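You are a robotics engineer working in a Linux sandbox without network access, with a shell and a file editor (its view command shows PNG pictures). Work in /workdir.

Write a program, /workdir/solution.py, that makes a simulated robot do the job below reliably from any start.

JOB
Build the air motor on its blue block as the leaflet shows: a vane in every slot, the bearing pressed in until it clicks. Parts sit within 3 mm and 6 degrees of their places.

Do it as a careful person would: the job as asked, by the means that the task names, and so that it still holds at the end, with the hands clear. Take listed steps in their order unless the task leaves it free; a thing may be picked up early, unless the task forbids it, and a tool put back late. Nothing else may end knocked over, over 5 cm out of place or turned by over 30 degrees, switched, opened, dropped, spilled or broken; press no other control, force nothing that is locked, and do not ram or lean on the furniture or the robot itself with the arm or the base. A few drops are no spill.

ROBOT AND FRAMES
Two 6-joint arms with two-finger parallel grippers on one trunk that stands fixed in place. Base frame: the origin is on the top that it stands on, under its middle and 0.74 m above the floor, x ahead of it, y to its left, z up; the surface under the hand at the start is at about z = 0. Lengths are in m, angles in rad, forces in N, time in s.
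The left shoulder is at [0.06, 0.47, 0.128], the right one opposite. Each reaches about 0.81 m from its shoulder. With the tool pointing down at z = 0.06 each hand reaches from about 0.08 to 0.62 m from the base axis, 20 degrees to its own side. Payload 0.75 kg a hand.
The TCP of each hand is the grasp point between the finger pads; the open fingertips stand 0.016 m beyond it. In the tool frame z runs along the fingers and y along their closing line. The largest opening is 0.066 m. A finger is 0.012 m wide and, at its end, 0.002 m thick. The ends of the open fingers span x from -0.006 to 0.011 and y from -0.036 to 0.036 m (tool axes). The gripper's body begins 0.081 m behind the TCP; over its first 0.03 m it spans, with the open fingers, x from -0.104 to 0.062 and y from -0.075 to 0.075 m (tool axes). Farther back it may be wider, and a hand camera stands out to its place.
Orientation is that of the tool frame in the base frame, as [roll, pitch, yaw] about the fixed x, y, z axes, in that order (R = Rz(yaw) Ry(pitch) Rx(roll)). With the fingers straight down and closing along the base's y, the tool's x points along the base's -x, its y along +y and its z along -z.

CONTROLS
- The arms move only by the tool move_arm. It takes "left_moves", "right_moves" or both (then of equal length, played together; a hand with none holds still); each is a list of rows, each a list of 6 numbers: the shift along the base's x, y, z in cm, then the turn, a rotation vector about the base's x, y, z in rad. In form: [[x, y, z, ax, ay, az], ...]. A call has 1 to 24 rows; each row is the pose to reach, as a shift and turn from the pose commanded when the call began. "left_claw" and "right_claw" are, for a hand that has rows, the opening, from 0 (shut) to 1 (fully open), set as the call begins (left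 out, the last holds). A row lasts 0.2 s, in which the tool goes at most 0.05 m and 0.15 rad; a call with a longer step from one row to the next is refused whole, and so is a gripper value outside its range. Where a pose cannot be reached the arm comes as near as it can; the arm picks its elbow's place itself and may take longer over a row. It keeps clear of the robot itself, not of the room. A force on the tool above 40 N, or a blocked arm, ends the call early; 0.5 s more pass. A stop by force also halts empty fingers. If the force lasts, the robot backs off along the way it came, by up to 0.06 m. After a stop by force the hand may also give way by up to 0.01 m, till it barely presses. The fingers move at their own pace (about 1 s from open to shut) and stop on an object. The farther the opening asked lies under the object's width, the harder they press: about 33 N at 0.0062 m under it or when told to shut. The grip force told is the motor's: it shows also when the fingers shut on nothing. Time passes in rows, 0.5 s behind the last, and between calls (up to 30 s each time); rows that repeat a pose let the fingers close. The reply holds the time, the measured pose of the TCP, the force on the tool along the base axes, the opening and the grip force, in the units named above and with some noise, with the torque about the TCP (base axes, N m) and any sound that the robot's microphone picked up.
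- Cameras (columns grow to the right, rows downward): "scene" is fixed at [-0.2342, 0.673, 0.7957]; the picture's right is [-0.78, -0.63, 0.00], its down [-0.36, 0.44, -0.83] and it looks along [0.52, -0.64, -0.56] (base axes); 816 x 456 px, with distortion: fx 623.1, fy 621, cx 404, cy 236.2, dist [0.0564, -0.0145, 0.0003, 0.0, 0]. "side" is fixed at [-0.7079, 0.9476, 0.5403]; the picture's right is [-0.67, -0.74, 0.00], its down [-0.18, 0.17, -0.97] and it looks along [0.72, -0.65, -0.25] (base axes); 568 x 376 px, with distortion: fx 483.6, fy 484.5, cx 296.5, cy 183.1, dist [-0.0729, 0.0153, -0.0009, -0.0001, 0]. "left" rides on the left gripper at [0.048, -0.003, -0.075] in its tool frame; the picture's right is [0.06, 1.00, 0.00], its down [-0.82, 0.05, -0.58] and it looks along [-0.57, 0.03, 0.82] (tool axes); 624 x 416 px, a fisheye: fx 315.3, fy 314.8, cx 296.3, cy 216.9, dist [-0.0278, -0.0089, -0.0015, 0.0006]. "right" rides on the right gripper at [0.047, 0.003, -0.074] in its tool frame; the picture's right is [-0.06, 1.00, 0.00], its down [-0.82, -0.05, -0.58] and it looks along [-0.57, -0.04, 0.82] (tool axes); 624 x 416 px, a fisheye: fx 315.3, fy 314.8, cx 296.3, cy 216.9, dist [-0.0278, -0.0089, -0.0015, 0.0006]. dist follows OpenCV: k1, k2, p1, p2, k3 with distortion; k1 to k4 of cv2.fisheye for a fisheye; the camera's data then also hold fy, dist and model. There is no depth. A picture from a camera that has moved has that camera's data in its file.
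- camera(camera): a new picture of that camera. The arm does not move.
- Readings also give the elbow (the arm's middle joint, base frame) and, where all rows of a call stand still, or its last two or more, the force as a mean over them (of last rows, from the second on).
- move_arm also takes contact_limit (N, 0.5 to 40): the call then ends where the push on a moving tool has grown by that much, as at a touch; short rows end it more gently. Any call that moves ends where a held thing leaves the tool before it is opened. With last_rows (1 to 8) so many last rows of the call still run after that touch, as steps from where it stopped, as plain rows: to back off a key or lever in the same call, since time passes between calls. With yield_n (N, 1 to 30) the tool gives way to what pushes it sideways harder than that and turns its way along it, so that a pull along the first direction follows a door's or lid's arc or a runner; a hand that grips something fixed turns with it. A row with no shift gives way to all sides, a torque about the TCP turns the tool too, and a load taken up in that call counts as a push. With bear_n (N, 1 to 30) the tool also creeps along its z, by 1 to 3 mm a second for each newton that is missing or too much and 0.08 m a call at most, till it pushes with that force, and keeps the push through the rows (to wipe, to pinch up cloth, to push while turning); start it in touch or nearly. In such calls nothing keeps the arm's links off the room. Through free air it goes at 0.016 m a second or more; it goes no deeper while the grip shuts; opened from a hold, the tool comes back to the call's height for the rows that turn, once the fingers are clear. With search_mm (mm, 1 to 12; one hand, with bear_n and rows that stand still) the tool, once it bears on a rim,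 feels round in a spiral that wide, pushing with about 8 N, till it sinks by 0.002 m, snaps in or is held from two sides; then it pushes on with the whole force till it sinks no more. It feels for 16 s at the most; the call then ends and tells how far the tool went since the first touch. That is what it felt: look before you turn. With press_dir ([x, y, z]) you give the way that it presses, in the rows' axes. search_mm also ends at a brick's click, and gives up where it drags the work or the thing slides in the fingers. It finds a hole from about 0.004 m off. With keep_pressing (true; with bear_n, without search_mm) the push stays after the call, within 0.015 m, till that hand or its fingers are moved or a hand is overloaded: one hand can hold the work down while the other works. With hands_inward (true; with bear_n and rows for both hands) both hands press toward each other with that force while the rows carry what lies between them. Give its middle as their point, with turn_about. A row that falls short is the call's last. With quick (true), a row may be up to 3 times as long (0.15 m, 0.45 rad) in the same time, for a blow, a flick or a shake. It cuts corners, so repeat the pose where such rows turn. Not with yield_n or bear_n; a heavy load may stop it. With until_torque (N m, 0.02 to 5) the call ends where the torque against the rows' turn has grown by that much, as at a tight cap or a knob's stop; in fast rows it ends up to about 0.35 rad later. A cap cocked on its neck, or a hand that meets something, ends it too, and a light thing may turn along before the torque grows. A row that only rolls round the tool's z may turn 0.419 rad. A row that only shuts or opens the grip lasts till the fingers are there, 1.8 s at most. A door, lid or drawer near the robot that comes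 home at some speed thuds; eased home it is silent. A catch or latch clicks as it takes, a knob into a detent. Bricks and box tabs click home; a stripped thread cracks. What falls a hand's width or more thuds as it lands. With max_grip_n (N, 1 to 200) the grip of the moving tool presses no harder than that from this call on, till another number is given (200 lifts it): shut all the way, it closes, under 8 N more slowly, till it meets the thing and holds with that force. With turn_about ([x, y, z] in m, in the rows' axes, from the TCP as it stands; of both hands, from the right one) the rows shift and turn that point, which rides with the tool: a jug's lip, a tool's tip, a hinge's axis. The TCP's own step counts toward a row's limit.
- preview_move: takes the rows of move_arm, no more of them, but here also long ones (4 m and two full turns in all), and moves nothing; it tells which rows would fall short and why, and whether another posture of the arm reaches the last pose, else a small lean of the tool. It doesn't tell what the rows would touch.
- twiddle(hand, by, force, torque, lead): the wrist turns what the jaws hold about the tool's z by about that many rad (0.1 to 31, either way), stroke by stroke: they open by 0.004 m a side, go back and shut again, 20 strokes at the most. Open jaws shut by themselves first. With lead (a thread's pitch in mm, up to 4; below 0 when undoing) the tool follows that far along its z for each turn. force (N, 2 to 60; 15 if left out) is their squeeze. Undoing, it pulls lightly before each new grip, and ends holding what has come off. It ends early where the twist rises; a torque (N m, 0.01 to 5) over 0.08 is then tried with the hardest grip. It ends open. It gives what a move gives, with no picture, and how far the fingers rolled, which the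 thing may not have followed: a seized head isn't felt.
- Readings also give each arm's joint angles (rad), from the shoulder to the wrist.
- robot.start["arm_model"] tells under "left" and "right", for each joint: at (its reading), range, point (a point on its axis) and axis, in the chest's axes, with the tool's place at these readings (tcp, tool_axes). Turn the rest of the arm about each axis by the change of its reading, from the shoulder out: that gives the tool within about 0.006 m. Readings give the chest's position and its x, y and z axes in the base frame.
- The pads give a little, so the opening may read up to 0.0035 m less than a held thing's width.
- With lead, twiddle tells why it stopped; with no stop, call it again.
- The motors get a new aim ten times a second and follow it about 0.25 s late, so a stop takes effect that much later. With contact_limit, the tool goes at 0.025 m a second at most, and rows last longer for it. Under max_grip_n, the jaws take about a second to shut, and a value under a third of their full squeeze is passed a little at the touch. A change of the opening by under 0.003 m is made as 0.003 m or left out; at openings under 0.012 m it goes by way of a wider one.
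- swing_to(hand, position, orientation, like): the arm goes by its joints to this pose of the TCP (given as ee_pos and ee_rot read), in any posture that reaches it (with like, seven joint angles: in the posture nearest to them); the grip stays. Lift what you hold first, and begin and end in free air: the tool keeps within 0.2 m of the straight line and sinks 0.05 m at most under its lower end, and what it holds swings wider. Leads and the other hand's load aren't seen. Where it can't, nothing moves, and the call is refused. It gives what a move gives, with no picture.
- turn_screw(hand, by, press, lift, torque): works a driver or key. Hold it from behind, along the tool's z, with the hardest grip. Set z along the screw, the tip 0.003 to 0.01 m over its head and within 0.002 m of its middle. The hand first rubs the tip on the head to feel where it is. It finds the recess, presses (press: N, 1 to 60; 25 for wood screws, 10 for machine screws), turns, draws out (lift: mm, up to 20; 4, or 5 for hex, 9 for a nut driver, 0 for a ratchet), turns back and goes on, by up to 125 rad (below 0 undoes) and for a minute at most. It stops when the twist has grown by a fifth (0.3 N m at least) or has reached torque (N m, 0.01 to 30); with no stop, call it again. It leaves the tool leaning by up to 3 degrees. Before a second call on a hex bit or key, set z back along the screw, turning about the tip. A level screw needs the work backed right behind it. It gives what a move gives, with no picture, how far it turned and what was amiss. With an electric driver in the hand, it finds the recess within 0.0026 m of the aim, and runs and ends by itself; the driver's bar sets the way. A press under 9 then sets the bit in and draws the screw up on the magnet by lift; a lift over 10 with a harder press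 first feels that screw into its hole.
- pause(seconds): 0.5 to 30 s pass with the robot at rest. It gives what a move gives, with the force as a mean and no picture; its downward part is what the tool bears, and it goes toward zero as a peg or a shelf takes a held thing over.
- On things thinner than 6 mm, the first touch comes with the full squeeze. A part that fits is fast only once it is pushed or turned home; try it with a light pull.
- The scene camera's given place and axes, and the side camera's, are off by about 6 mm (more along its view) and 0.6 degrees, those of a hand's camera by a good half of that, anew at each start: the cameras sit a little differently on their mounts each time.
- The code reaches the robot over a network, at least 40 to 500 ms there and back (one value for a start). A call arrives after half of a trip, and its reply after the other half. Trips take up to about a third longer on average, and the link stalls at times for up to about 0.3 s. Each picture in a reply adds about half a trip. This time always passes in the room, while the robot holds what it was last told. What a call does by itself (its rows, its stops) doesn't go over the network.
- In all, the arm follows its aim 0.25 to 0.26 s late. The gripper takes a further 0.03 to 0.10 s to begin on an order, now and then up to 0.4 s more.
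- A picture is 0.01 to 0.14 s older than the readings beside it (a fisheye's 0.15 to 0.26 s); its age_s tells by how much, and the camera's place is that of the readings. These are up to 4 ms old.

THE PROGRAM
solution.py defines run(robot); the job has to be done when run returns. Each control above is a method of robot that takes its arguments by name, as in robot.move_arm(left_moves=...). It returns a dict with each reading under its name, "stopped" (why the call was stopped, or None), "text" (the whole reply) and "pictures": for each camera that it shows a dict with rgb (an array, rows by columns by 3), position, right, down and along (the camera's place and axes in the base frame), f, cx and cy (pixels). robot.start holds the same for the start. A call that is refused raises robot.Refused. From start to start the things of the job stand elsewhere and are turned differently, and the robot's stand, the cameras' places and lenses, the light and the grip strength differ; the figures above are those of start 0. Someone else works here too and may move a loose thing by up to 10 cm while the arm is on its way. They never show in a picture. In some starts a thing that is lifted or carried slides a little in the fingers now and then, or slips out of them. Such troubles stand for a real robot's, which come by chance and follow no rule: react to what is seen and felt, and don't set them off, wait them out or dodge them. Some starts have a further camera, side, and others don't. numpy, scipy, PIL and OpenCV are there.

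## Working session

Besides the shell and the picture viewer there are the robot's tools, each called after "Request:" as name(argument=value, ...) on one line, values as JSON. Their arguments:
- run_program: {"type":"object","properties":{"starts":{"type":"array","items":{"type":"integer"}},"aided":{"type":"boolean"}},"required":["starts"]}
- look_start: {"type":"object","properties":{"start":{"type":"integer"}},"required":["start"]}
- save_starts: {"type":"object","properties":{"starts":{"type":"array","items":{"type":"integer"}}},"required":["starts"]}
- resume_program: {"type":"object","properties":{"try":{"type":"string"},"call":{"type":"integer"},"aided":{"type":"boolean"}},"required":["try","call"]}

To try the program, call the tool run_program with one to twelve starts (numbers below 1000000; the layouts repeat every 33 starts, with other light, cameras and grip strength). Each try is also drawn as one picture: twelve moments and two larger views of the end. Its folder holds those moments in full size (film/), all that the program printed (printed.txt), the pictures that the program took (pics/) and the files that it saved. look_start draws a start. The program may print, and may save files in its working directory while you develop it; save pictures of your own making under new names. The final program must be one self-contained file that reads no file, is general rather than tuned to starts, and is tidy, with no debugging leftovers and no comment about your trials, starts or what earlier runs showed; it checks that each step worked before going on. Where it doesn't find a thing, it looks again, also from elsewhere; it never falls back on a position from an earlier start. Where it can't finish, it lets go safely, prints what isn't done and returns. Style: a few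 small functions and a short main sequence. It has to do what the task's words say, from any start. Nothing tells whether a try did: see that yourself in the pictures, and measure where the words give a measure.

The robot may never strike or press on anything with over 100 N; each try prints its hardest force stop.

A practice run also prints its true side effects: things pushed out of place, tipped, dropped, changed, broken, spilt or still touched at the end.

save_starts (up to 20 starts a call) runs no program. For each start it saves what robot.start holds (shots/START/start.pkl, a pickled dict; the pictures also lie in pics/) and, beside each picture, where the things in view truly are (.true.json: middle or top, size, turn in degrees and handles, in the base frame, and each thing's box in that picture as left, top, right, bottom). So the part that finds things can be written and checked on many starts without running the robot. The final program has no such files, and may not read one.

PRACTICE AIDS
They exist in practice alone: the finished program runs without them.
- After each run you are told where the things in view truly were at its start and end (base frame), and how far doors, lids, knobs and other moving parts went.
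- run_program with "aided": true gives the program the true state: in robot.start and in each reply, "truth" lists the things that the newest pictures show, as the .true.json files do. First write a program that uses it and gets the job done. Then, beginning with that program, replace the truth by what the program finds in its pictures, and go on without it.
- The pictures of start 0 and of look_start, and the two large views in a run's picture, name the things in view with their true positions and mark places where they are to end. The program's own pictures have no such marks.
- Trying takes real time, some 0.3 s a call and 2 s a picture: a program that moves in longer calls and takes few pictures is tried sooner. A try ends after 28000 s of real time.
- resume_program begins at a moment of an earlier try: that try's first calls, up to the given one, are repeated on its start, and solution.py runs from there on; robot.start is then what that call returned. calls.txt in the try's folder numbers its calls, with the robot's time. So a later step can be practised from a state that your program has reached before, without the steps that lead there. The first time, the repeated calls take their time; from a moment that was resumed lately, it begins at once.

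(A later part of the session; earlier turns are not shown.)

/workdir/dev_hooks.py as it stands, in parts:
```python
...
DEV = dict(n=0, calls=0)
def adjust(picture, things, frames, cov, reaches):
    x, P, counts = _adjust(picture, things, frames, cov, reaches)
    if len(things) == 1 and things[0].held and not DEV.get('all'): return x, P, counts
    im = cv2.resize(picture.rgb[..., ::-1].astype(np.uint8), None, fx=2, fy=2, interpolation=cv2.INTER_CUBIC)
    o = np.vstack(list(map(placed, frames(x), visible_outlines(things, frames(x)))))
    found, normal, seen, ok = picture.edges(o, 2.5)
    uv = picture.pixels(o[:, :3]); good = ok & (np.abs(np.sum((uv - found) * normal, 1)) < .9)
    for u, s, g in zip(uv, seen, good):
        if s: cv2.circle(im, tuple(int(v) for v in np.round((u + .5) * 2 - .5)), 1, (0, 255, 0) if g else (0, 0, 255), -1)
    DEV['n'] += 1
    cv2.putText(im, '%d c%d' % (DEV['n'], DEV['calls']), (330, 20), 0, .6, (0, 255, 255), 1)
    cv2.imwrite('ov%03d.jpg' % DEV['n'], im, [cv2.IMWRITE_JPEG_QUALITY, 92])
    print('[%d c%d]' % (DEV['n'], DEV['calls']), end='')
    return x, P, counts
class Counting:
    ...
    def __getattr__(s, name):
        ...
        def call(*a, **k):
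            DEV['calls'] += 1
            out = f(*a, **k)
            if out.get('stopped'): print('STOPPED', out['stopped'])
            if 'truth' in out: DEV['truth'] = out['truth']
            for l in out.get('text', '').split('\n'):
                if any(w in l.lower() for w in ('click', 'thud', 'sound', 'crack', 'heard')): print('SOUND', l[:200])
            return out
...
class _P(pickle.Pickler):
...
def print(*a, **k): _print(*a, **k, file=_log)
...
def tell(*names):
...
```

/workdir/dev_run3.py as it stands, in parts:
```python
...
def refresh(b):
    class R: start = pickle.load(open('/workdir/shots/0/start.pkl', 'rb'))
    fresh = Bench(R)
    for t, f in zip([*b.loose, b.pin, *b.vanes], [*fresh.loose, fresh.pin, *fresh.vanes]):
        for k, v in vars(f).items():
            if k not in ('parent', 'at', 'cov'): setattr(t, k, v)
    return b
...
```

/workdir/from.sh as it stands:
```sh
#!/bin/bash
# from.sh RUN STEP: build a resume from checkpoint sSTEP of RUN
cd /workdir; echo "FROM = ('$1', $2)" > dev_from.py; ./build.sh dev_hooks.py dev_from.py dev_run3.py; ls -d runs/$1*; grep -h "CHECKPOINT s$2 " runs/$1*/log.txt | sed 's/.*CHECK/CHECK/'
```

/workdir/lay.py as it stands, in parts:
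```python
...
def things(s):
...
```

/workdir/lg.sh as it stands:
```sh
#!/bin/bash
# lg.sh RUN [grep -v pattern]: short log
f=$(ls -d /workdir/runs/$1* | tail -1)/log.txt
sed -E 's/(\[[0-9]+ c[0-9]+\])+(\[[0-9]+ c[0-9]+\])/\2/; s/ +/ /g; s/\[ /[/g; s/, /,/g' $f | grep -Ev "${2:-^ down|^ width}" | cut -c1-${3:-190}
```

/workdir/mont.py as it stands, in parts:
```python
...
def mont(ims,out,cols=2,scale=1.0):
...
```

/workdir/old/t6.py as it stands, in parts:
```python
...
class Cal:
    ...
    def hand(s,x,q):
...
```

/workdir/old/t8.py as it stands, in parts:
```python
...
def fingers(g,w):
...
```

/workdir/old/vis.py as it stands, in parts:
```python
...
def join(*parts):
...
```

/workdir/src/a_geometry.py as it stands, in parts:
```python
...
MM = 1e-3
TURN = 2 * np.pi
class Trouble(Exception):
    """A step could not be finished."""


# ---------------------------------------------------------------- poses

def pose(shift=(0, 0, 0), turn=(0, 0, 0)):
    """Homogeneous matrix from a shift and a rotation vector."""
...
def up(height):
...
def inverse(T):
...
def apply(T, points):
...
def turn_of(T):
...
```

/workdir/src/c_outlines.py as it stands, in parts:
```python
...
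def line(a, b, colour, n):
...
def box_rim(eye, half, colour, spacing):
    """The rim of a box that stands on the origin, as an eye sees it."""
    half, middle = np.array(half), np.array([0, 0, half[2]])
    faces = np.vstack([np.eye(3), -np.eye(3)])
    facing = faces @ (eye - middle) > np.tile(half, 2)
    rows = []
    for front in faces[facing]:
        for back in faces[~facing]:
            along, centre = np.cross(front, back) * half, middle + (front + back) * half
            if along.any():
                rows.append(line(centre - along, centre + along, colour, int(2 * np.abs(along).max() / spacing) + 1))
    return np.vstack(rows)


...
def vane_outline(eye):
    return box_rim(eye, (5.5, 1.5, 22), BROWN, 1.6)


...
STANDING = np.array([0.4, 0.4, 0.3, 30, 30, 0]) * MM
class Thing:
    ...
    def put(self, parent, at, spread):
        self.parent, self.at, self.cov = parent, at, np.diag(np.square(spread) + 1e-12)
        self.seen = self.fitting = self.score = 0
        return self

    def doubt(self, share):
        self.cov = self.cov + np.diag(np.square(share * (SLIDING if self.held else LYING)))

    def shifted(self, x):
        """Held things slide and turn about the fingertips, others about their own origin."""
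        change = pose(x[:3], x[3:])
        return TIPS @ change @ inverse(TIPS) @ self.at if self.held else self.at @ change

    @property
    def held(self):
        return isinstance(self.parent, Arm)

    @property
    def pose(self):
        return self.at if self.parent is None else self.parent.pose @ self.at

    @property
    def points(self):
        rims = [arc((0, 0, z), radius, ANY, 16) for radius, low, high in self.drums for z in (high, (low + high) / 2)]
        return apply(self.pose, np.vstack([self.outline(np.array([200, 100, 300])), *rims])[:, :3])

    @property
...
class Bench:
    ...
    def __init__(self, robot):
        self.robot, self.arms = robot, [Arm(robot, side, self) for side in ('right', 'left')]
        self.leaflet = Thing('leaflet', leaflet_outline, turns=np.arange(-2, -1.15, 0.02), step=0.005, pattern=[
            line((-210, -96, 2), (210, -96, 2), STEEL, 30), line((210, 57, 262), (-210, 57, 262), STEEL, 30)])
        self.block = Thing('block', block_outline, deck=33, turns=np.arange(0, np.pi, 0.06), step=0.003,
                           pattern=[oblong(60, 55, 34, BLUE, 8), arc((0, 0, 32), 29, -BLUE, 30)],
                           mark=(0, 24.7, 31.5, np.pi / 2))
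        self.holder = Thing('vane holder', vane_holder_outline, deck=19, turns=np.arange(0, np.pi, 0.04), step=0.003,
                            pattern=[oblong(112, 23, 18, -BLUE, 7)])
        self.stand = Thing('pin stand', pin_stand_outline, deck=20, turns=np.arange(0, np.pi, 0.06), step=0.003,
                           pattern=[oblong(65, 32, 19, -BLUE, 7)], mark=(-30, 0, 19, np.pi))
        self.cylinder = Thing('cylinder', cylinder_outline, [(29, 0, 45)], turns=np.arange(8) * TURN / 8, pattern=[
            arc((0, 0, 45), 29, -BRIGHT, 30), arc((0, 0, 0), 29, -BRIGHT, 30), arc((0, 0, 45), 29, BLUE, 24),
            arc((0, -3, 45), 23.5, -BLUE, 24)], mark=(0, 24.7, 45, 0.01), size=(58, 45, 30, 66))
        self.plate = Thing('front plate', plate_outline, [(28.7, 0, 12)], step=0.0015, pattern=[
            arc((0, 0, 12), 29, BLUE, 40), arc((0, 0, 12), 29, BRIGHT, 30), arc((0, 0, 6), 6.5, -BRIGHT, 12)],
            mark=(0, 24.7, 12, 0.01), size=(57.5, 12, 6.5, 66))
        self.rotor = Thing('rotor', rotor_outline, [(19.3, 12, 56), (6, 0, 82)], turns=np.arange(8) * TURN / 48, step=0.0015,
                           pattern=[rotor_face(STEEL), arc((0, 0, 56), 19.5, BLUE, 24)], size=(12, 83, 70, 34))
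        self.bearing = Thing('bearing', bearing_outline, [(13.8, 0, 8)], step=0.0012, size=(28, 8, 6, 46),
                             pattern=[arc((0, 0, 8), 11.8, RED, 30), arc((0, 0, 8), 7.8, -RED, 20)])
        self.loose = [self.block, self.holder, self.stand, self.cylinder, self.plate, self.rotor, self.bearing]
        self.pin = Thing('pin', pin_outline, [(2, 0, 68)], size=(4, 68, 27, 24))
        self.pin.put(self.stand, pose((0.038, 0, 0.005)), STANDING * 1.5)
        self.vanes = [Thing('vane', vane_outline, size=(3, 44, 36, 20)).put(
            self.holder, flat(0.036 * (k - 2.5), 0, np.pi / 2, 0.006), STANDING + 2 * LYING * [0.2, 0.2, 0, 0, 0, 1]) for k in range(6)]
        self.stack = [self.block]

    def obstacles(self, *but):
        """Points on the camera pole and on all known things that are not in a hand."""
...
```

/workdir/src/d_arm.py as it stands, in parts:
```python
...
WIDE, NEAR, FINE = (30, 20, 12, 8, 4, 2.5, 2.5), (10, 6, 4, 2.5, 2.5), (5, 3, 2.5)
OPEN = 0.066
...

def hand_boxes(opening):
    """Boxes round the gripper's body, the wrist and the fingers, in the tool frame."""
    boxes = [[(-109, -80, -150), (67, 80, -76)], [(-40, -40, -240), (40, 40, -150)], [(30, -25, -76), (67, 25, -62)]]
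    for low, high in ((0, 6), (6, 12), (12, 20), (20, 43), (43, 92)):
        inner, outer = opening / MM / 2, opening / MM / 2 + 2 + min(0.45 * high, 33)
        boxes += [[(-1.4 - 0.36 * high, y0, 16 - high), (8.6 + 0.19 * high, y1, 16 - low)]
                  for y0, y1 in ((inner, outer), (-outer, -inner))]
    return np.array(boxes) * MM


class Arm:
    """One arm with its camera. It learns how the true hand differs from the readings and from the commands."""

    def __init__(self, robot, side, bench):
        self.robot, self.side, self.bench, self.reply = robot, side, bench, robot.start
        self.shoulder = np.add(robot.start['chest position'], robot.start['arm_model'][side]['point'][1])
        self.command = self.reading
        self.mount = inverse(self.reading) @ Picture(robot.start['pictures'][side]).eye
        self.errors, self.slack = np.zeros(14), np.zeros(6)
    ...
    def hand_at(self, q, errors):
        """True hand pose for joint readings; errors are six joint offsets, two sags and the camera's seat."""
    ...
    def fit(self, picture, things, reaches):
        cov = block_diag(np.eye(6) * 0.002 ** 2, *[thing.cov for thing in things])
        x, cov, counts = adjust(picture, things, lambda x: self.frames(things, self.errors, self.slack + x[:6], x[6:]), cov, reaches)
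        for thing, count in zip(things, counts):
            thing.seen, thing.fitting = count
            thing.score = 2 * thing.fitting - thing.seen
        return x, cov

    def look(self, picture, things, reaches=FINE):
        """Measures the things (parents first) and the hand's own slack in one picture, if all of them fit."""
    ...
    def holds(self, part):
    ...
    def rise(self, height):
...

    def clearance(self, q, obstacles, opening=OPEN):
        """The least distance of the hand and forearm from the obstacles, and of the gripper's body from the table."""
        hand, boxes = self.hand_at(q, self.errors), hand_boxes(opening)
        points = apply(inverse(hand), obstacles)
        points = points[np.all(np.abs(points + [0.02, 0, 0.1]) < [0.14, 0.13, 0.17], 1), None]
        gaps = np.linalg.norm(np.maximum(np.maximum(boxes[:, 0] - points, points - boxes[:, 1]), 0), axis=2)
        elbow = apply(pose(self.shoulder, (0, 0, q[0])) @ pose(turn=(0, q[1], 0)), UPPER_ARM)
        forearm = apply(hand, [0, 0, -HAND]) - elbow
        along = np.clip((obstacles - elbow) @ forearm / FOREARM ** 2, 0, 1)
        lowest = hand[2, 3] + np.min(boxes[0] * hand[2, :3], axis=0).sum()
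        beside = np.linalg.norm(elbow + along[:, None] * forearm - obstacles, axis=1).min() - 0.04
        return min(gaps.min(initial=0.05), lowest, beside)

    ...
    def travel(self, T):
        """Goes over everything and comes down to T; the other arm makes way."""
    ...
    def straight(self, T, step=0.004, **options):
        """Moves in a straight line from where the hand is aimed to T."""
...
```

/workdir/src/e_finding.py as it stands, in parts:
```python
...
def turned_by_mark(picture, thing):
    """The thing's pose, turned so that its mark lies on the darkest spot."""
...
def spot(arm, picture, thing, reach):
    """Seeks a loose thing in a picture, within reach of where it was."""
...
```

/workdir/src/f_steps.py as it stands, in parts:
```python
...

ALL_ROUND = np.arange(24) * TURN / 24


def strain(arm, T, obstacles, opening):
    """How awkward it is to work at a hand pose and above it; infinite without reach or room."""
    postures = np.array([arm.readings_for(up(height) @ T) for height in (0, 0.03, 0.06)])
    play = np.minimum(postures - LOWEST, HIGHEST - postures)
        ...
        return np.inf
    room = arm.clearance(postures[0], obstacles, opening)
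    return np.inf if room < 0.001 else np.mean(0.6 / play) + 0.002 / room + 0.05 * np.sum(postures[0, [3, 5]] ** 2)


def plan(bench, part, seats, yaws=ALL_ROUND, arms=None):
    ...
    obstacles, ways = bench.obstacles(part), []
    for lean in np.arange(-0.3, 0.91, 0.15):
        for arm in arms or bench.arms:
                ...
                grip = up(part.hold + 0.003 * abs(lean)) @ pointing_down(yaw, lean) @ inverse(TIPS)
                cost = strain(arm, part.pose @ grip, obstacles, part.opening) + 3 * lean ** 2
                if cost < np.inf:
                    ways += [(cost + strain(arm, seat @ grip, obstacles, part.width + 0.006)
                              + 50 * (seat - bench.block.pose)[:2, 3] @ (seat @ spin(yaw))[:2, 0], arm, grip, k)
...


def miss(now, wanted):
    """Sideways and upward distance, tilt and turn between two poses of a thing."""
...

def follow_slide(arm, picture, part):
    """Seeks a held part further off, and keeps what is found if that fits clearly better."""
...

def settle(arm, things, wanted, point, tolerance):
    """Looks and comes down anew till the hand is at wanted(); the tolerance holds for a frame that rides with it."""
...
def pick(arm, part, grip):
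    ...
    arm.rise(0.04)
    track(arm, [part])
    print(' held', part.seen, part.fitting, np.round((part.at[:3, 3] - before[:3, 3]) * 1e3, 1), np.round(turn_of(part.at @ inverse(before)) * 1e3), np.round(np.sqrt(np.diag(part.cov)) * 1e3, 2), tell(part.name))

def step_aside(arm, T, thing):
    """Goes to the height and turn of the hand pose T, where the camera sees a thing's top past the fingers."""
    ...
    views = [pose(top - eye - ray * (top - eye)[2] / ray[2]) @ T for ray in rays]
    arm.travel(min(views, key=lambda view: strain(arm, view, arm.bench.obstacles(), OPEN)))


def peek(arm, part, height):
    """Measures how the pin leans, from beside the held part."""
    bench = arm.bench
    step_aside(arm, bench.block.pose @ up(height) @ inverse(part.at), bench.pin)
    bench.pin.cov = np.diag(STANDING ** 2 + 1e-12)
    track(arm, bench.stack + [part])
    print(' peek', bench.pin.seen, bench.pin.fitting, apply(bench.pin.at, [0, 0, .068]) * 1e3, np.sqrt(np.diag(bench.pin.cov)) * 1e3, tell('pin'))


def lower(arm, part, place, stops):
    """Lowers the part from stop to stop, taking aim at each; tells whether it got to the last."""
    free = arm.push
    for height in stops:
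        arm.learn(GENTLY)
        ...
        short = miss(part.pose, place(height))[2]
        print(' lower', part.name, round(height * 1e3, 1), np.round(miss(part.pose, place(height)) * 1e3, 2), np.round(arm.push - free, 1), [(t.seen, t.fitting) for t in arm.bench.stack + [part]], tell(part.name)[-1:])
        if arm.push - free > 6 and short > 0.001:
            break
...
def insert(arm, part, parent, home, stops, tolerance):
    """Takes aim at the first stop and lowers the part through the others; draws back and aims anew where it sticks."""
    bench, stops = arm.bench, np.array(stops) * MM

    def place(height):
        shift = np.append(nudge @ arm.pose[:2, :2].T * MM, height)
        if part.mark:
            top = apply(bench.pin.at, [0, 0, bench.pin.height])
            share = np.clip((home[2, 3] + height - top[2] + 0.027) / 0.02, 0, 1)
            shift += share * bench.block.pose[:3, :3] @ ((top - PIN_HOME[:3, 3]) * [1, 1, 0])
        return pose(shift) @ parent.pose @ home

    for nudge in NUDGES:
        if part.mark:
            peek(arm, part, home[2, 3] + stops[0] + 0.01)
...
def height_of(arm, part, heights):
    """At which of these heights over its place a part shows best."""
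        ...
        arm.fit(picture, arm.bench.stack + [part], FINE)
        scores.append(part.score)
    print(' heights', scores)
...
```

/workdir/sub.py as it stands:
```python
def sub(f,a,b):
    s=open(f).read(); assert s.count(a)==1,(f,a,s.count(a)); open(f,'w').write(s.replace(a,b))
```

```bash
cd /workdir
python - <<'E'
from sub import sub
sub('src/c_outlines.py',"rows.append(line(centre - along, centre + along, colour, int(2 * np.abs(along).max() / spacing) + 1))","rows.append(line(centre - along, centre + along, colour, max(int(2 * np.abs(along).max() / spacing), 6)))")
sub('src/c_outlines.py',"BROWN, 1.6)","BROWN, 2.2)")
sub('src/c_outlines.py','self.seen = self.fitting = self.score = 0','self.seen = self.fitting = 0')
sub('src/c_outlines.py','''    @property
    def found(self):''','''    @property
    def share(self):
        return self.fitting / (self.seen + 4)

    @property
    def found(self):''')
sub('src/d_arm.py','''            thing.score = 2 * thing.fitting - thing.seen
''','')
sub('src/a_geometry.py','''    """A step could not be finished."""
''','''    """A step could not be finished."""


class Slid(Trouble):
    """The held part has moved far in the fingers."""
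''')
s=open('src/f_steps.py').read()
a=s.index('def follow_slide'); b=s.index('def settle')
s=s[:a]+'''def follow_slide(arm, picture, things, margin):
    """Fits the things, and once more with the last one slid or swung in the fingers; that must fit better by the margin."""
    part, involved = things[-1], (arm, *things)
    before, best, bar = [dict(vars(thing)) for thing in involved], None, 0
    for slide, swing in SLIDES:
        if best:
            part.at = part.shifted([0, 0, 0, 0, swing, 0]) @ up(-slide)
            part.doubt(1)
            arm.look(picture, things, WIDE[1:])
        if part.mark and (best or margin < 0.1):
            part.at = turned_by_mark(picture, part)
            part.cov = part.cov + np.diag([0, 0, 0, 0, 0, 0.02 ** 2])
        arm.look(picture, things, NEAR)
        if not best or part.share > bar:
            if best: print(' slid', part.name, round(bar - margin, 2), round(part.share, 2), miss(part.at, before[-1]['at']) * 1e3, turn_of(part.at @ inverse(before[-1]['at'])) * 1e3)
            best, bar = [dict(vars(thing)) for thing in involved], part.share + margin * (not best)
        for thing, state in zip(involved, best if bar > 0.9 or (slide, swing) == SLIDES[-1] else before):
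            vars(thing).update(state)
        if bar > 0.9:
            break


def track(arm, things, margin=0.2):
    """Measures things that are about where they were; allows for more if they do not fit."""
    picture, part, seat = arm.picture(), things[-1], things[-1].at
    for thing in things:
        thing.doubt(0 if thing.held else 0.2)
    if part.held:
        if not arm.holds(part):
            raise Trouble(f'the {part.name} has slipped from the fingers')
        follow_slide(arm, picture, things, margin)
        if margin > 0.1 and np.any(np.abs(miss(part.at, seat)) > [0.003, 0.003, 0.003, 0.08, 0.08]):
            raise Slid
    else:
        arm.look(picture, things, NEAR)
    if not all(thing.found for thing in things):
        for thing in [thing for thing in things if not thing.found]:
            if thing.parent is None:
                spot(arm, picture, thing, 0.03)
            else:
                thing.doubt(1)
        if not arm.look(picture, things, WIDE[2:]):
            print('lost sight', [(t.name, t.seen, t.fitting) for t in things])
            raise Trouble('the ' + ' and the '.join(thing.name for thing in things if not thing.found) + ' cannot be seen')
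    return picture


'''+s[b:]
a=s.index('def peek'); b=s.index('def lower')
s=s[:a]+'''def peek(arm, part, height):
    """From beside the motor, measures how the part sits in the fingers and how the pin leans."""
    bench = arm.bench
    step_aside(arm, height @ inverse(part.at), bench.pin if part.mark else bench.stack[-1])
    if part.mark:
        bench.pin.cov = np.diag(STANDING ** 2 + 1e-12)
    part.doubt(0.2)
    track(arm, bench.stack + [part], 0.08)
    print(' peek', part.name, part.seen, part.fitting, miss(part.at, arm.first) * 1e3, np.sqrt(np.diag(part.cov)) * 1e3, tell(part.name)[-1:], (bench.pin.seen, bench.pin.fitting, apply(bench.pin.at, [0, 0, .068]) * 1e3) if part.mark else '')
    part.put(arm, part.at, np.zeros(6))


'''+s[b:]
open('src/f_steps.py','w').write(s)
sub('src/f_steps.py','''        if part.mark:
            peek(arm, part, home[2, 3] + stops[0] + 0.01)
        arm.travel(place(stops[0] + 0.01) @ inverse(part.at))
        settle(arm, bench.stack + [part], lambda: place(stops[0]) @ inverse(part.at), lambda: part.at, tolerance)
        if lower(arm, part, place, stops[1:]):
            return
        arm.straight(place(stops[0] + 0.005) @ inverse(part.at), 0.002)
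''','''        peek(arm, part, place(max(stops[0] + 0.02, stack_top + 0.02 - (parent.pose @ home)[2, 3])))
        arm.travel(place(stops[0] + 0.01) @ inverse(part.at))
        try:
            settle(arm, bench.stack + [part], lambda: place(stops[0]) @ inverse(part.at), lambda: part.at, tolerance)
            if lower(arm, part, place, stops[1:]):
                return
        except Slid:
            print(' SLID')
        arm.rise(stops[0] + 0.015 - miss(part.pose, place(0))[2])
''')
sub('src/f_steps.py','''    bench, stops = arm.bench, np.array(stops) * MM
''','''    bench, stops = arm.bench, np.array(stops) * MM
    stack_top = max(thing.pose[2, 3] + thing.height for thing in bench.stack)
''')
sub('src/f_steps.py','''    track(arm, [part])
    print(' held',''','''    track(arm, [part], 0.08)
    arm.first = part.at
    print(' held',''')
sub('src/f_steps.py','scores.append(part.score)','scores.append(2 * part.fitting - part.seen)')
sub('src/f_steps.py','''ALL_ROUND = np.arange(24) * TURN / 24
''','''ALL_ROUND = np.arange(24) * TURN / 24
SLIDES = ((0, 0), (0, 0), (0.006, 0), (0.012, 0), (0, 0.15), (0, -0.15))
''')
sub('src/f_steps.py','for lean in np.arange(-0.3, 0.91, 0.15):','for lean in np.arange(0.15 if part.width < 0.005 else -0.3, 0.91, 0.15):')
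sub('src/f_steps.py','0.0143','0.0139')
sub('src/c_outlines.py',"mark=(0, 24.7, 31.5, np.pi / 2))","mark=(0, 24.7, 31.5, np.pi / 2), size=(120, 34, 0, 0))")
sub('dev_hooks.py',"    if len(things) == 1 and things[0].held and not DEV.get('all'): return x, P, counts\n","    if DEV.get('quiet'): return x, P, counts\n")
sub('dev_hooks.py',"            if 'truth' in out: DEV['truth'] = out['truth']\n","            if 'truth' in out: DEV['truth'] = out['truth']\n")
open('dev_hooks.py','a').write('''
_track, _follow_slide = track, follow_slide
def follow_slide(arm, picture, things, margin):
    DEV['quiet'] = True
    _follow_slide(arm, picture, things, margin)
    DEV['quiet'] = False
    keep = [(t.seen, t.fitting) for t in things]; covs = [t.cov for t in things]
    for t in things: t.cov = np.eye(6) * 1e-12
    arm.fit(picture, things, (2.5,))
    for t, c, k in zip(things, covs, keep): t.cov = c; t.seen, t.fitting = k
def track(arm, things, *a):
    _P(open('tr_%03d.pkl' % (DEV['calls'] + 1), 'wb')).dump((dict(arm=arm, things=things, args=a), DEV['calls']))
    return _track(arm, things, *a)
''')
E
grep -n "'pictures'\|reply" src/d_arm.py | head -20; ./from.sh 030 2; ls -la runs/030*/state_s2.pkl
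```

```text
23:        self.robot, self.side, self.bench, self.reply = robot, side, bench, robot.start
26:        self.mount = inverse(self.reading) @ Picture(robot.start['pictures'][side]).eye
33:        T = pose(self.reply[self.side + '_ee_pos'])
34:        T[:3, :3] = Rotation.from_euler('xyz', self.reply[self.side + '_ee_rot']).as_matrix()
43:        return self.reply[self.side + '_gripper_width']
47:        return self.reply[self.side + '_ft_force'][2]
68:        picture = Picture(self.robot.camera(camera=self.side)['pictures'][self.side])
108:        self.reply = self.robot.move_arm(**{self.side + '_moves': np.array(rows).tolist()}, **options)
110:        if self.reply['stopped'] or 'bear_n' in options:
113:        return not self.reply['stopped']
runs/030_start0
CHECKPOINT s2 call 140
-rw-r--r-- 1 agent agent 68506 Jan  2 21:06 runs/030_start0/state_s2.pkl
```

Request:
resume_program(try="030_start0", call=140, aided=true)

```text
start 0: the program crashed; ended at 801 s after 243 calls; force stops 0; side effects: none; picture: runs/031_start0/film.png
truly, at the start (base frame, m): motor bench block middle [0.304, -0.149, 0.017], turned 176.0 degrees; motor cylinder middle [0.36, -0.007, 0.023], turned 37.0 degrees; dowel pin middle [0.164, 0.082, 0.039], turned -120.0 degrees; motor rotor middle [0.117, -0.018, 0.042], turned -88.0 degrees; rotor vane middle [0.266, -0.291, 0.028], turned 23.0 degrees; rotor vane middle [0.279, -0.324, 0.028], turned 23.0 degrees; rotor vane middle [0.293, -0.357, 0.028], turned 23.0 degrees; rotor vane middle [0.307, -0.391, 0.028], turned 23.0 degrees; rotor vane middle [0.321, -0.424, 0.028], turned 23.0 degrees; rotor vane middle [0.335, -0.457, 0.028], turned 23.0 degrees; front end plate middle [0.127, -0.32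, 0.006], turned 47.0 degrees; ball bearing middle [0.512, -0.399, 0.004], turned 157.0 degrees; vane holder middle [0.3, -0.374, 0.009], turned -67.0 degrees; fuse stand middle [0.275, 0.74, 0.007], turned 0.0 degrees; air motor leaflet middle [0.565, -0.068, 0.133], turned -88.0 degrees
truly, at the end (base frame, m): motor bench block middle [0.304, -0.149, 0.017], turned 176.0 degrees; motor cylinder middle [0.304, -0.149, 0.053], turned 176.0 degrees; dowel pin middle [0.302, -0.174, 0.054], turned -124.0 degrees; motor rotor middle [0.304, -0.149, 0.061], turned -122.0 degrees; rotor vane middle [0.311, -0.162, 0.052], turned 116.0 degrees; rotor vane middle [0.289, -0.148, 0.052], turned -2.0 degrees; rotor vane middle [0.311, -0.137, 0.052], turned 58.0 degrees; rotor vane middle [0.319, -0.149, 0.052], turned 178.0 degrees; rotor vane middle [0.296, -0.134, 0.052], turned -62.0 degrees; rotor vane middle [0.296, -0.161, 0.052], turned 55.0 degrees; front end plate middle [0.127, -0.32, 0.006], turned 47.0 degrees; ball bearing middle [0.512, -0.399, 0.004], turned 157.0 degrees; vane holder middle [0.305, -0.373, 0.009], turned -68.0 degrees; air motor leaflet middle [0.565, -0.068, 0.133], turned -88.0 degrees; rotor holder middle [0.183, 0.115, 0.01], turned -120.0 degrees; fuse stand middle [0.275, 0.74, 0.007], turned 0.0 degrees
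Traceback (most recent call last):
  File "solution.py", line 1167, in run
    step(b)
    ~~~~^^^
  File "solution.py", line 1051, in set_vane
    print(' placed vane', height_of(arm, vane, np.arange(0, 33, 4) * MM), tell('vane'))
                          ~~~~~~~~~^^^^^^^^^^^^^^^^^^^^^^^^^^^^^^^^^^^^^
  File "solution.py", line 984, in height_of
    picture, home, scores = track(arm, arm.bench.stack), part.at, []
                            ~~~~~^^^^^^^^^^^^^^^^^^^^^^
  File "solution.py", line 1150, in track
    return _track(arm, things, *a)
  File "solution.py", line 872, in track
    raise Trouble('the ' + ' and the '.join(thing.name for thing in things if not thing.found) + ' cannot be seen')
<run_path>.Trouble: the block cannot be seen
```

```bash
cd /workdir; ./lg.sh 031 '^ width|settle|round|CHECK' 170 | sed -E "s/\('vane',\[[0-9,-]*,52\],[-0-9.]*,[0-9]\),?//g"
```

```text
plan rotor right 1.17 lean 0.0 [1.43 0.41 1.5 0.03 1.24 -0.09] [0.91 0.23 1.71 0.03 1.21 -0.01]
[4 c152] held 83 61 [0.4 -0.6 -0.4] [8. 15. 1.] [0.17 0.06 0.34 2.16 2.69 5.88] [('rotor',[117,-18,75],-88.0,1)]
 slid rotor 0.64 0.75 [-0.22 -0.35 3.06 16.74 11.01] [1.43 -16.59 -11.15]
[5 c154] peek rotor 84 66 [-0.22 -0.35 3.06 16.74 11.01] [0.17 0.05 0.32 1.41 2.41 3.97] [('rotor',[252,-101,145],-124.0,0)] 
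[8 c160] lower rotor 49.0 [-1.5 -0.16 -1.08 6.75 -2.41] 1.8 [(76,76),(17,16),(77,64),(84,55)] [('rotor',[303,-148,107],-124.0,0)]
[9 c162] lower rotor 41.0 [-1.24 0.21 -0.95 7.16 -2.46] 0.9 [(77,77),(17,17),(76,63),(64,39)] [('rotor',[303,-148,99],-124.0,0)]
[10 c164] lower rotor 31.0 [-1.16 0.29 -0.37 0.58 1.39] 1.0 [(76,76),(17,15),(78,64),(60,36)] [('rotor',[303,-148,89],-124.0,0)]
[11 c166] lower rotor 21.0 [-0.62 0.73 0.75 0.4 3.81] 1.2 [(76,76),(17,15),(78,64),(58,38)] [('rotor',[304,-148,81],-124.0,0)]
[12 c168] lower rotor 14.0 [-1.08 0. -0.18 0.31 6.61] 0.9 [(78,78),(17,17),(79,66),(56,33)] [('rotor',[303,-148,73],-124.0,0)]
[13 c170] lower rotor 8.0 [-0.2 0.09 0.12 2.28 7.87] 1.6 [(77,77),(17,14),(78,63),(54,32)] [('rotor',[304,-148,67],-123.0,0)]
[14 c172] lower rotor 2.0 [-0.01 0.22 0.24 2.21 8.91] 1.4 [(77,77),(17,15),(83,68),(52,28)] [('rotor',[304,-148,61],-123.0,1)]
 slid rotor 0.46 0.67 [-1.55 -2.72 -0.23 43.05 12.11] [0.42 43.16 -11.71]
[15 c174] lower rotor -3.0 [-1.55 -2.44 4.25 41.91 18.37] 14.1 [(77,77),(17,16),(83,62),(54,39)] [('rotor',[304,-148,61],-123.0,1)]
[16 c178] placed rotor [-0.19 0.04 0.31 0.06 4.99] [0.16 0.18 0.6 1. 1. 4.18] [(95,95),(17,16),(115,88),(98,91)] [('rotor',[304,-149,61],-123.0,0)]
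[17 c180] placed rotor [0.04 0.05 0.07 0.08 2.77] [0.12 0.16 0.39 1. 1. 3.7 ] [(71,71),(17,15),(114,93),(96,89)] [('rotor',[304,-149,61],-123.0,0)]
plan vane right 1.58 lean 0.3 [-0.06 -0.23 2.49 0.25 0.63 -0.56] [0.89 -0.01 2.01 0.06 0.84 -0.05]
[21 c193] held 41 41 [-0.6 0. -0.1] [1. -7. 6.] [0.28 0.1 0.42 4.52 7.95 9.24] [('vane',[336,-458,71],22.0,0)]
[22 c197] peek vane 41 41 [-0.08 -0.04 -0.06 1.58 -2.47] [0.33 0.09 0.52 4.18 8.38 8.64] [('vane',[360,-179,140],56.0,1)] 
[28 c209] lower vane 41.0 [-0.42 0.4 0.34 5.61 2.5 ] 0.9 [(77,67),(17,15),(87,66),(61,38),(27,25)] [('vane',[296,-162,94],57.0,0)]
[29 c211] lower vane 32.0 [-0.29 0.34 -0.27 2.21 1.48] 0.0 [(76,64),(17,15),(79,59),(46,30),(18,17)] [('vane',[296,-162,85],57.0,1)]
[39 c215] heights [0,-2,-1,3,1,6,4,0,9]
 placed vane 0.032 []
plan vane right 2.02 lean 0.3 [0.1 -0.28 2.53 0.18 0.62 -0.35] [1.06 0.33 1.55 -0.22 1.45 2.28]
[43 c228] held 40 39 [-1.3 0.1 -0.2] [-1. -11. 5.] [0.29 0.09 0.42 4.49 7.86 8.61] [('vane',[323,-425,72],21.0,0),]
[44 c232] peek vane 41 41 [-0.1 -0.01 0.01 2.48 -2.88] [0.34 0.09 0.51 4.21 8.44 8.25] [] 
[47 c238] lower vane 41.0 [0.68 -0.01 -1.28 6.75 -1.38] 0.4 [(86,72),(0,0),(77,57),(53,37),(25,19)] []
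[48 c240] lower vane 32.0 [1.15 0.48 -0.5 2.97 -0.12] -0.4 [(87,71),(0,0),(70,44),(46,29),(18,17)] []
[58 c244] heights [0,0,1,5,0,-6,-6,-6,-7]
 placed vane 0.012 []
plan vane right 2.14 lean 0.3 [0.27 -0.31 2.55 0.09 0.6 -0.11] [0.77 0.36 1.51 0.25 1.49 -2.29]
[62 c257] held 40 39 [-0.9 0.1 -0.1] [-1. -10. 4.] [0.29 0.09 0.42 4.48 8.09 8.65] [('vane',[308,-390,70],22.0,0),('vane',[296,-161,52],54.
[63 c261] peek vane 40 39 [-0.04 -0.06 -0.06 2.03 -4.01] [0.34 0.09 0.51 4.25 8.52 8.3 ] [] 
[69 c273] lower vane 41.0 [0.08 0.43 -0.46 1.31 0.76] 0.4 [(92,78),(17,16),(80,60),(57,51),(25,24)] []
[70 c275] lower vane 32.0 [-0.47 -0.06 0.23 1.96 4.77] -0.3 [(95,80),(13,13),(74,53),(48,43),(17,12)] []
[80 c279] heights [0,-2,1,5,3,6,2,6,5]
 placed vane 0.02 []
plan vane right 3.06 lean 0.15 [0.44 -0.22 2.45 0.02 0.77 0.1 ] [0.9 0.16 1.77 0.05 1.07 -0.04]
[85 c294] held 39 39 [-0.8 -0.1 -0.2] [3. -4. 5.] [0.28 0.1 0.43 4.07 6.95 9.9 ] [('vane',[295,-356,71],22.0,1),('vane',[296,-134,52],-62.0
[86 c298] peek vane 39 39 [-0.16 -0. -0.05 3.89 -4.51] [0.33 0.09 0.53 3.76 7.2 9.23] [] 
[89 c304] lower vane 41.0 [-0.8 0.07 -0.75 3.3 -1.65] -0.1 [(72,72),(17,15),(109,94),(95,79),(13,9)] []
[90 c306] lower vane 32.0 [-0.86 -0.13 0.4 6.46 -1.01] 0.7 [(72,72),(17,15),(102,93),(90,67),(8,8)] []
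[100 c310] heights [5,4,-7,4,-8,3,-9,-13,-17]
 placed vane 0.0 []
plan vane right 5.48 lean 0.75 [0.76 -0.44 2.86 -1.48 0.25 1.83] [1.29 0.09 2.06 -0.86 1.02 1.9 ]
[104 c323] held 46 44 [-1.1 -0.1 0.5] [4. -19. 1.] [0.3 0.09 0.38 5.62 13.68 6.49] [('vane',[286,-325,72],21.0,1),('vane',[319,-149,52],178.
[105 c327] peek vane 46 45 [-0.38 0.03 -0.22 6.1 -2.23] [0.35 0.08 0.45 5.42 14.8 6.02] [] 
[112 c341] lower vane 41.0 [0.07 0.43 -1.74 0.26 0.84] 0.1 [(66,49),(17,17),(105,67),(77,61),(30,27)] []
[113 c343] lower vane 32.0 [-0.2 -0.12 0.28 3.16 4.16] 1.3 [(69,52),(17,17),(103,67),(76,55),(23,17)] []
[123 c347] heights [0,-2,-3,-5,-10,-14,-6,-4,-10]
 placed vane inf []
plan vane right 5.9 lean 0.9 [1.09 -0.31 2.89 -1.87 0.56 2.48] [0.45 0.2 2. 1.02 1.21 -2.03]
[125 c352] spot vane holder 0.27 86 70 [6.14 4.65] 111.5
 slid vane 0.82 0.92 [1.14 0.07 1.38 0.78 -15.32] [11.68 -0.57 9.93]
[130 c362] held 44 44 [-0.4 -0.1 -1.8] [12. -1. 10.] [0.58 0.09 0.77 7.38 39.96 5.66] [('vane',[275,-291,73],21.0,1),('vane',[311,-137,52],5
[131 c367] peek vane 44 40 [0.21 -0.01 0.13 0.4 -1.73] [0.56 0.09 0.86 6.72 41.16 5.26] [] 
[136 c377] lower vane 41.0 [-0.57 -0.18 0.19 0.5 0.37] -0.8 [(41,38),(17,13),(105,76),(74,55),(28,26)] []
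[137 c379] lower vane 32.0 [-0.51 0.57 0.88 4.25 -2.62] 2.4 [(48,43),(17,17),(104,74),(71,44),(22,21)] []
[139 c383] spot block 0.23 87 14 [-12. 24.] 154.7
[140 c383] spot block 0.13 37 10 [0. -9.] 3.4
[141 c383] spot block 0.1 41 7 [27. 6.] 151.3
[142 c383]lost sight [('block',18,18),('pin',15,15),('cylinder',72,52),('rotor',90,83)]
```

```bash
cd /workdir; ls runs | tr '\n' ' '; ls v | tr '\n' ' '; ls runs/001*/pics runs/002*/pics | tr '\n' ' ' | cut -c1-900
```

```text
003_start0 004_start0 005_start0 006_start0 006_start26 006_start5 007_start0 008_start5 009_start0 010_start0 011_start0 012_start0 013_start0 014_start0 015_start19 015_start4 016_start0 017_start0 018_start0 019_start0 020_start0 021_start0 022_start0 023_start0 024_start0 025_start0 026_start0 027_start0 028_start0 029_start0 030_start0 031_start0 a.png b.png m0.png m1.png m2.png p1.txt p2.txt ls: cannot access 'runs/001*/pics': No such file or directory
ls: cannot access 'runs/002*/pics': No such file or directory
```

```bash
cd /workdir; ls runs/003*/pics/*.png runs/004*/pics/*.png | tr '\n' ' '; python - <<'E'
import cv2,glob
from mont import mont
fs=sorted(glob.glob('runs/003*/pics/*.png'))[4:]+sorted(glob.glob('runs/004*/pics/*.png'))[4:]
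ims=[]
for f in fs[:24]:
    im=cv2.resize(cv2.imread(f),(312,208)); cv2.putText(im,f[5:8]+f.split('/')[-1][:3],(5,20),0,.6,(0,255,255),2); ims.append(im)
mont(ims,'v/a.png',6,.75)
E
```

```text
runs/003_start0/pics/000_left.png runs/003_start0/pics/000_right.png runs/003_start0/pics/000_scene.png runs/003_start0/pics/000_side.png runs/003_start0/pics/002_right.png runs/004_start0/pics/000_left.png runs/004_start0/pics/000_right.png runs/004_start0/pics/000_scene.png runs/004_start0/pics/000_side.png runs/004_start0/pics/002_right.png runs/004_start0/pics/004_right.png runs/004_start0/pics/007_right.png runs/004_start0/pics/009_right.png runs/004_start0/pics/014_right.png runs/004_start0/pics/019_right.png runs/004_start0/pics/024_right.png runs/004_start0/pics/029_right.png runs/004_start0/pics/034_right.png runs/004_start0/pics/039_right.png runs/004_start0/pics/044_right.png 
```

View /workdir/v/a.png

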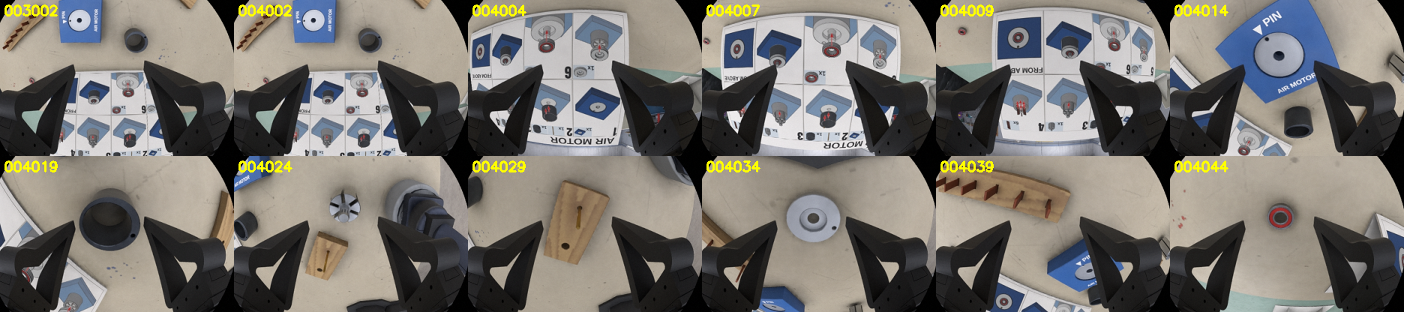

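```bash
cd /workdir; python - <<'E'
import cv2
from mont import mont
a=cv2.imread('runs/004_start0/pics/009_right.png')[200:350,160:290][::-1,::-1]
b=cv2.imread('runs/004_start0/pics/004_right.png')[20:170,285:415][::-1,::-1]
mont([cv2.resize(x,None,fx=5,fy=5,interpolation=cv2.INTER_CUBIC) for x in (a,b)],'v/a.png',2,1)
E
```

```text
(no output)
```

View /workdir/v/a.png

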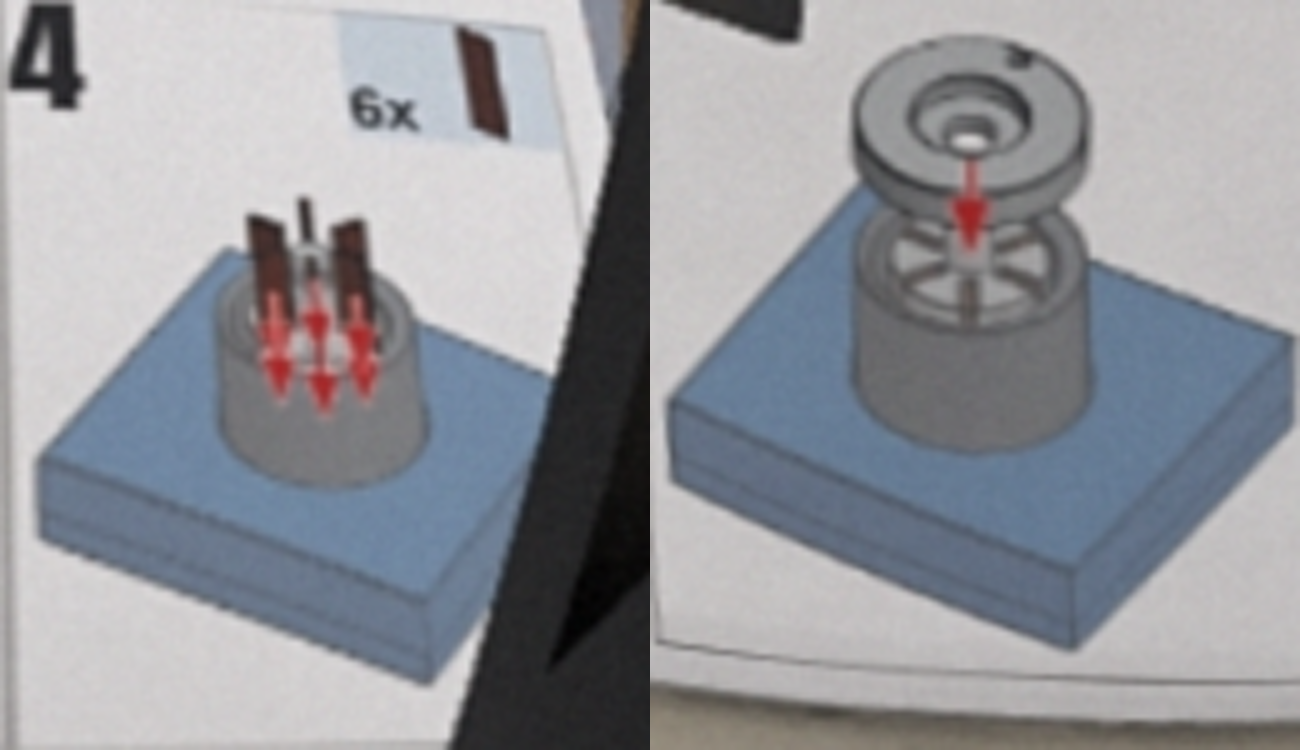

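```bash
cd /workdir
python - <<'E'
from sub import sub
s=open('src/d_arm.py').read()
a=s.index('def hand_boxes'); b=s.index('class Arm')
s=s[:a]+'''BODY = np.array([[(-109, -80, -150), (67, 80, -76)], [(-40, -40, -240), (40, 40, -150)], [(30, -25, -76), (67, 25, -62)]]) * MM


def gap_to_hand(points, shut, opened):
    """The least distance of points in the tool frame from the gripper, with fingers that move between two openings."""
    points = np.column_stack([points[:, 0], np.abs(points[:, 1]), points[:, 2]])
    rise = np.clip(0.016 - points[:, 2:], 0, 0.08)
    finger = ([-0.0014, shut / 2, -0.076] + rise * [-0.36, 0, 0], [0.0086, opened / 2 + 0.002, 0.016] + rise * [0.19, 0.45, 0])
    return min(np.linalg.norm(points - np.clip(points, *box), axis=1).min(initial=0.05) for box in (finger, *BODY))


'''+s[b:]
open('src/d_arm.py','w').write(s)
sub('src/d_arm.py','''        hand, boxes = self.hand_at(q, self.errors), hand_boxes(opening)
        points = apply(inverse(hand), obstacles)
        points = points[np.all(np.abs(points + [0.02, 0, 0.1]) < [0.14, 0.13, 0.17], 1), None]
        gaps = np.linalg.norm(np.maximum(np.maximum(boxes[:, 0] - points, points - boxes[:, 1]), 0), axis=2)
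''','''        hand = self.hand_at(q, self.errors)
        points = apply(inverse(hand), obstacles)
        points = points[np.all(np.abs(points + [0.02, 0, 0.1]) < [0.14, 0.13, 0.17], 1)]
''')
sub('src/d_arm.py','def clearance(self, q, obstacles, opening=OPEN):','def clearance(self, q, obstacles, openings=(0, OPEN)):')
sub('src/d_arm.py','np.min(boxes[0] * hand[2, :3], axis=0)','np.min(BODY[0] * hand[2, :3], axis=0)')
sub('src/d_arm.py','min(gaps.min(initial=0.05), lowest, beside)','min(gap_to_hand(points, *openings), lowest, beside)')
sub('src/d_arm.py','''            thing.seen, thing.fitting = count
''','''            thing.seen, thing.fitting = count
            thing.found = thing.fitting >= max(0.45 * thing.seen - 4, 4 * thing.held) and np.sum(counts, 0)[1] >= 20
''')
sub('src/c_outlines.py','''
    @property
    def found(self):
        return self.fitting >= max(0.45 * self.seen - 4, 20 if self.parent is None else 6 * self.held)
''','')
sub('src/c_outlines.py','self.seen = self.fitting = 0','self.seen, self.fitting, self.found = 0, 0, False')
sub('src/f_steps.py','def strain(arm, T, obstacles, opening):','def strain(arm, T, obstacles, openings=(0, OPEN)):')
sub('src/f_steps.py','arm.clearance(postures[0], obstacles, opening)','arm.clearance(postures[0], obstacles, openings)')
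sub('src/f_steps.py','obstacles, part.opening) + 3','obstacles, (part.width, part.opening)) + 3')
sub('src/f_steps.py','obstacles, part.width + 0.006)','obstacles, (part.width, part.width + 0.012))')
sub('src/f_steps.py','arm.bench.obstacles(), OPEN)))','arm.bench.obstacles())))')
sub('src/f_steps.py','''    print(' placed vane', height_of(arm, vane, np.arange(0, 33, 4) * MM), tell('vane'))''','''    step_aside(arm, arm.pose, bench.rotor)
    print(' placed vane', height_of(arm, vane, np.arange(0, 33, 4) * MM), vanes())''')
sub('src/f_steps.py',"tell(part.name)[-1:])\n        if arm.push","tell(part.name)[-1:] if part.name != 'vane' else vanes()[-1:])\n        if arm.push")
sub('src/f_steps.py',"for thing in things:\n        thing.doubt(0 if","for thing in things:\n        thing.doubt(0 if")
open('dev_hooks.py','a').write('''
def vanes():
    T = DEV.get('truth', []); c = [x['centre'] for x in T if x['name'] == 'motor rotor']
    return sorted([(round(x['centre'][2] * 1e3), round(1e3 * float(np.hypot(x['centre'][0] - c[0][0], x['centre'][1] - c[0][1])), 1), x['tilt']) for x in T if x['name'] == 'rotor vane' and x['centre'][2] > .035]) if c else []
''')
E
sed -i "s/if k not in ('parent', 'at', 'cov'): setattr/if k not in ('parent', 'at', 'cov'): setattr/" dev_run3.py; ./from.sh 031 8
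```

```text
runs/031_start0
CHECKPOINT s8 call 347
```

Request:
resume_program(try="031_start0", call=347, aided=true)

```text
start 0: the program crashed; ended at 822 s after 56 calls; force stops 0; side effects: none; picture: runs/032_start0/film.png
truly, at the start (base frame, m): motor bench block middle [0.304, -0.149, 0.017], turned 176.0 degrees; motor cylinder middle [0.36, -0.007, 0.023], turned 37.0 degrees; dowel pin middle [0.164, 0.082, 0.039], turned -120.0 degrees; motor rotor middle [0.117, -0.018, 0.042], turned -88.0 degrees; rotor vane middle [0.266, -0.291, 0.028], turned 23.0 degrees; rotor vane middle [0.279, -0.324, 0.028], turned 23.0 degrees; rotor vane middle [0.293, -0.357, 0.028], turned 23.0 degrees; rotor vane middle [0.307, -0.391, 0.028], turned 23.0 degrees; rotor vane middle [0.321, -0.424, 0.028], turned 23.0 degrees; rotor vane middle [0.335, -0.457, 0.028], turned 23.0 degrees; front end plate middle [0.127, -0.32, 0.006], turned 47.0 degrees; ball bearing middle [0.512, -0.399, 0.004], turned 157.0 degrees; vane holder middle [0.3, -0.374, 0.009], turned -67.0 degrees; fuse stand middle [0.275, 0.74, 0.007], turned 0.0 degrees; air motor leaflet middle [0.565, -0.068, 0.133], turned -88.0 degrees
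truly, at the end (base frame, m): motor bench block middle [0.304, -0.149, 0.017], turned 176.0 degrees; motor cylinder middle [0.304, -0.149, 0.053], turned 177.0 degrees; motor rotor middle [0.304, -0.149, 0.061], turned -123.0 degrees; rotor vane middle [0.311, -0.162, 0.052], turned 117.0 degrees; rotor vane middle [0.287, -0.148, 0.052], turned -2.0 degrees; rotor vane middle [0.311, -0.137, 0.052], turned 57.0 degrees; rotor vane middle [0.318, -0.149, 0.052], turned 176.0 degrees; rotor vane middle [0.296, -0.135, 0.052], turned -63.0 degrees; rotor vane middle [0.296, -0.16, 0.052], turned 56.0 degrees; front end plate middle [0.127, -0.32, 0.006], turned 47.0 degrees; ball bearing middle [0.512, -0.399, 0.004], turned 157.0 degrees; vane holder middle [0.304, -0.373, 0.009], turned -68.0 degrees; fuse stand middle [0.275, 0.74, 0.007], turned 0.0 degrees; rotor holder middle [0.183, 0.115, 0.01], turned -120.0 degrees
Traceback (most recent call last):
  File "solution.py", line 1169, in run
    step(b)
    ~~~~^^^
  File "solution.py", line 1054, in set_plate
    confirm(install(bench, bench.plate, bench.block, [up(0.076)], stops, (0.7, 0.7, 2, 15, 10)), bench.plate)
            ~~~~~~~^^^^^^^^^^^^^^^^^^^^^^^^^^^^^^^^^^^^^^^^^^^^^^^^^^^^^^^^^^^^^^^^^^^^^^^^^^^^
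  File "solution.py", line 1000, in install
    pick(arm, part, grip)
    ~~~~^^^^^^^^^^^^^^^^^
  File "solution.py", line 909, in pick
    grasp(arm, part, grip)
    ~~~~~^^^^^^^^^^^^^^^^^
  File "solution.py", line 900, in grasp
    reach_for(arm, part, grip, part.opening, arm.bench.stack if part in arm.bench.stack else
    ~~~~~~~~~^^^^^^^^^^^^^^^^^^^^^^^^^^^^^^^^^^^^^^^^^^^^^^^^^^^^^^^^^^^^^^^^^^^^^^^^^^^^^^^
  File "solution.py", line 891, in reach_for
    settle(arm, things, lambda: up(clear) @ part.pose @ grip, lambda: inverse(grip) @ up(part.hold), (1, 1, 3, 20, 20))
    ~~~~~~^^^^^^^^^^^^^^^^^^^^^^^^^^^^^^^^^^^^^^^^^^^^^^^^^^^^^^^^^^^^^^^^^^^^^^^^^^^^^^^^^^^^^^^^^^^^^^^^^^^^^^^^^^^^^
  File "solution.py", line 883, in settle
    raise Trouble('the hand does not settle')
<run_path>.Trouble: the hand does not settle
```

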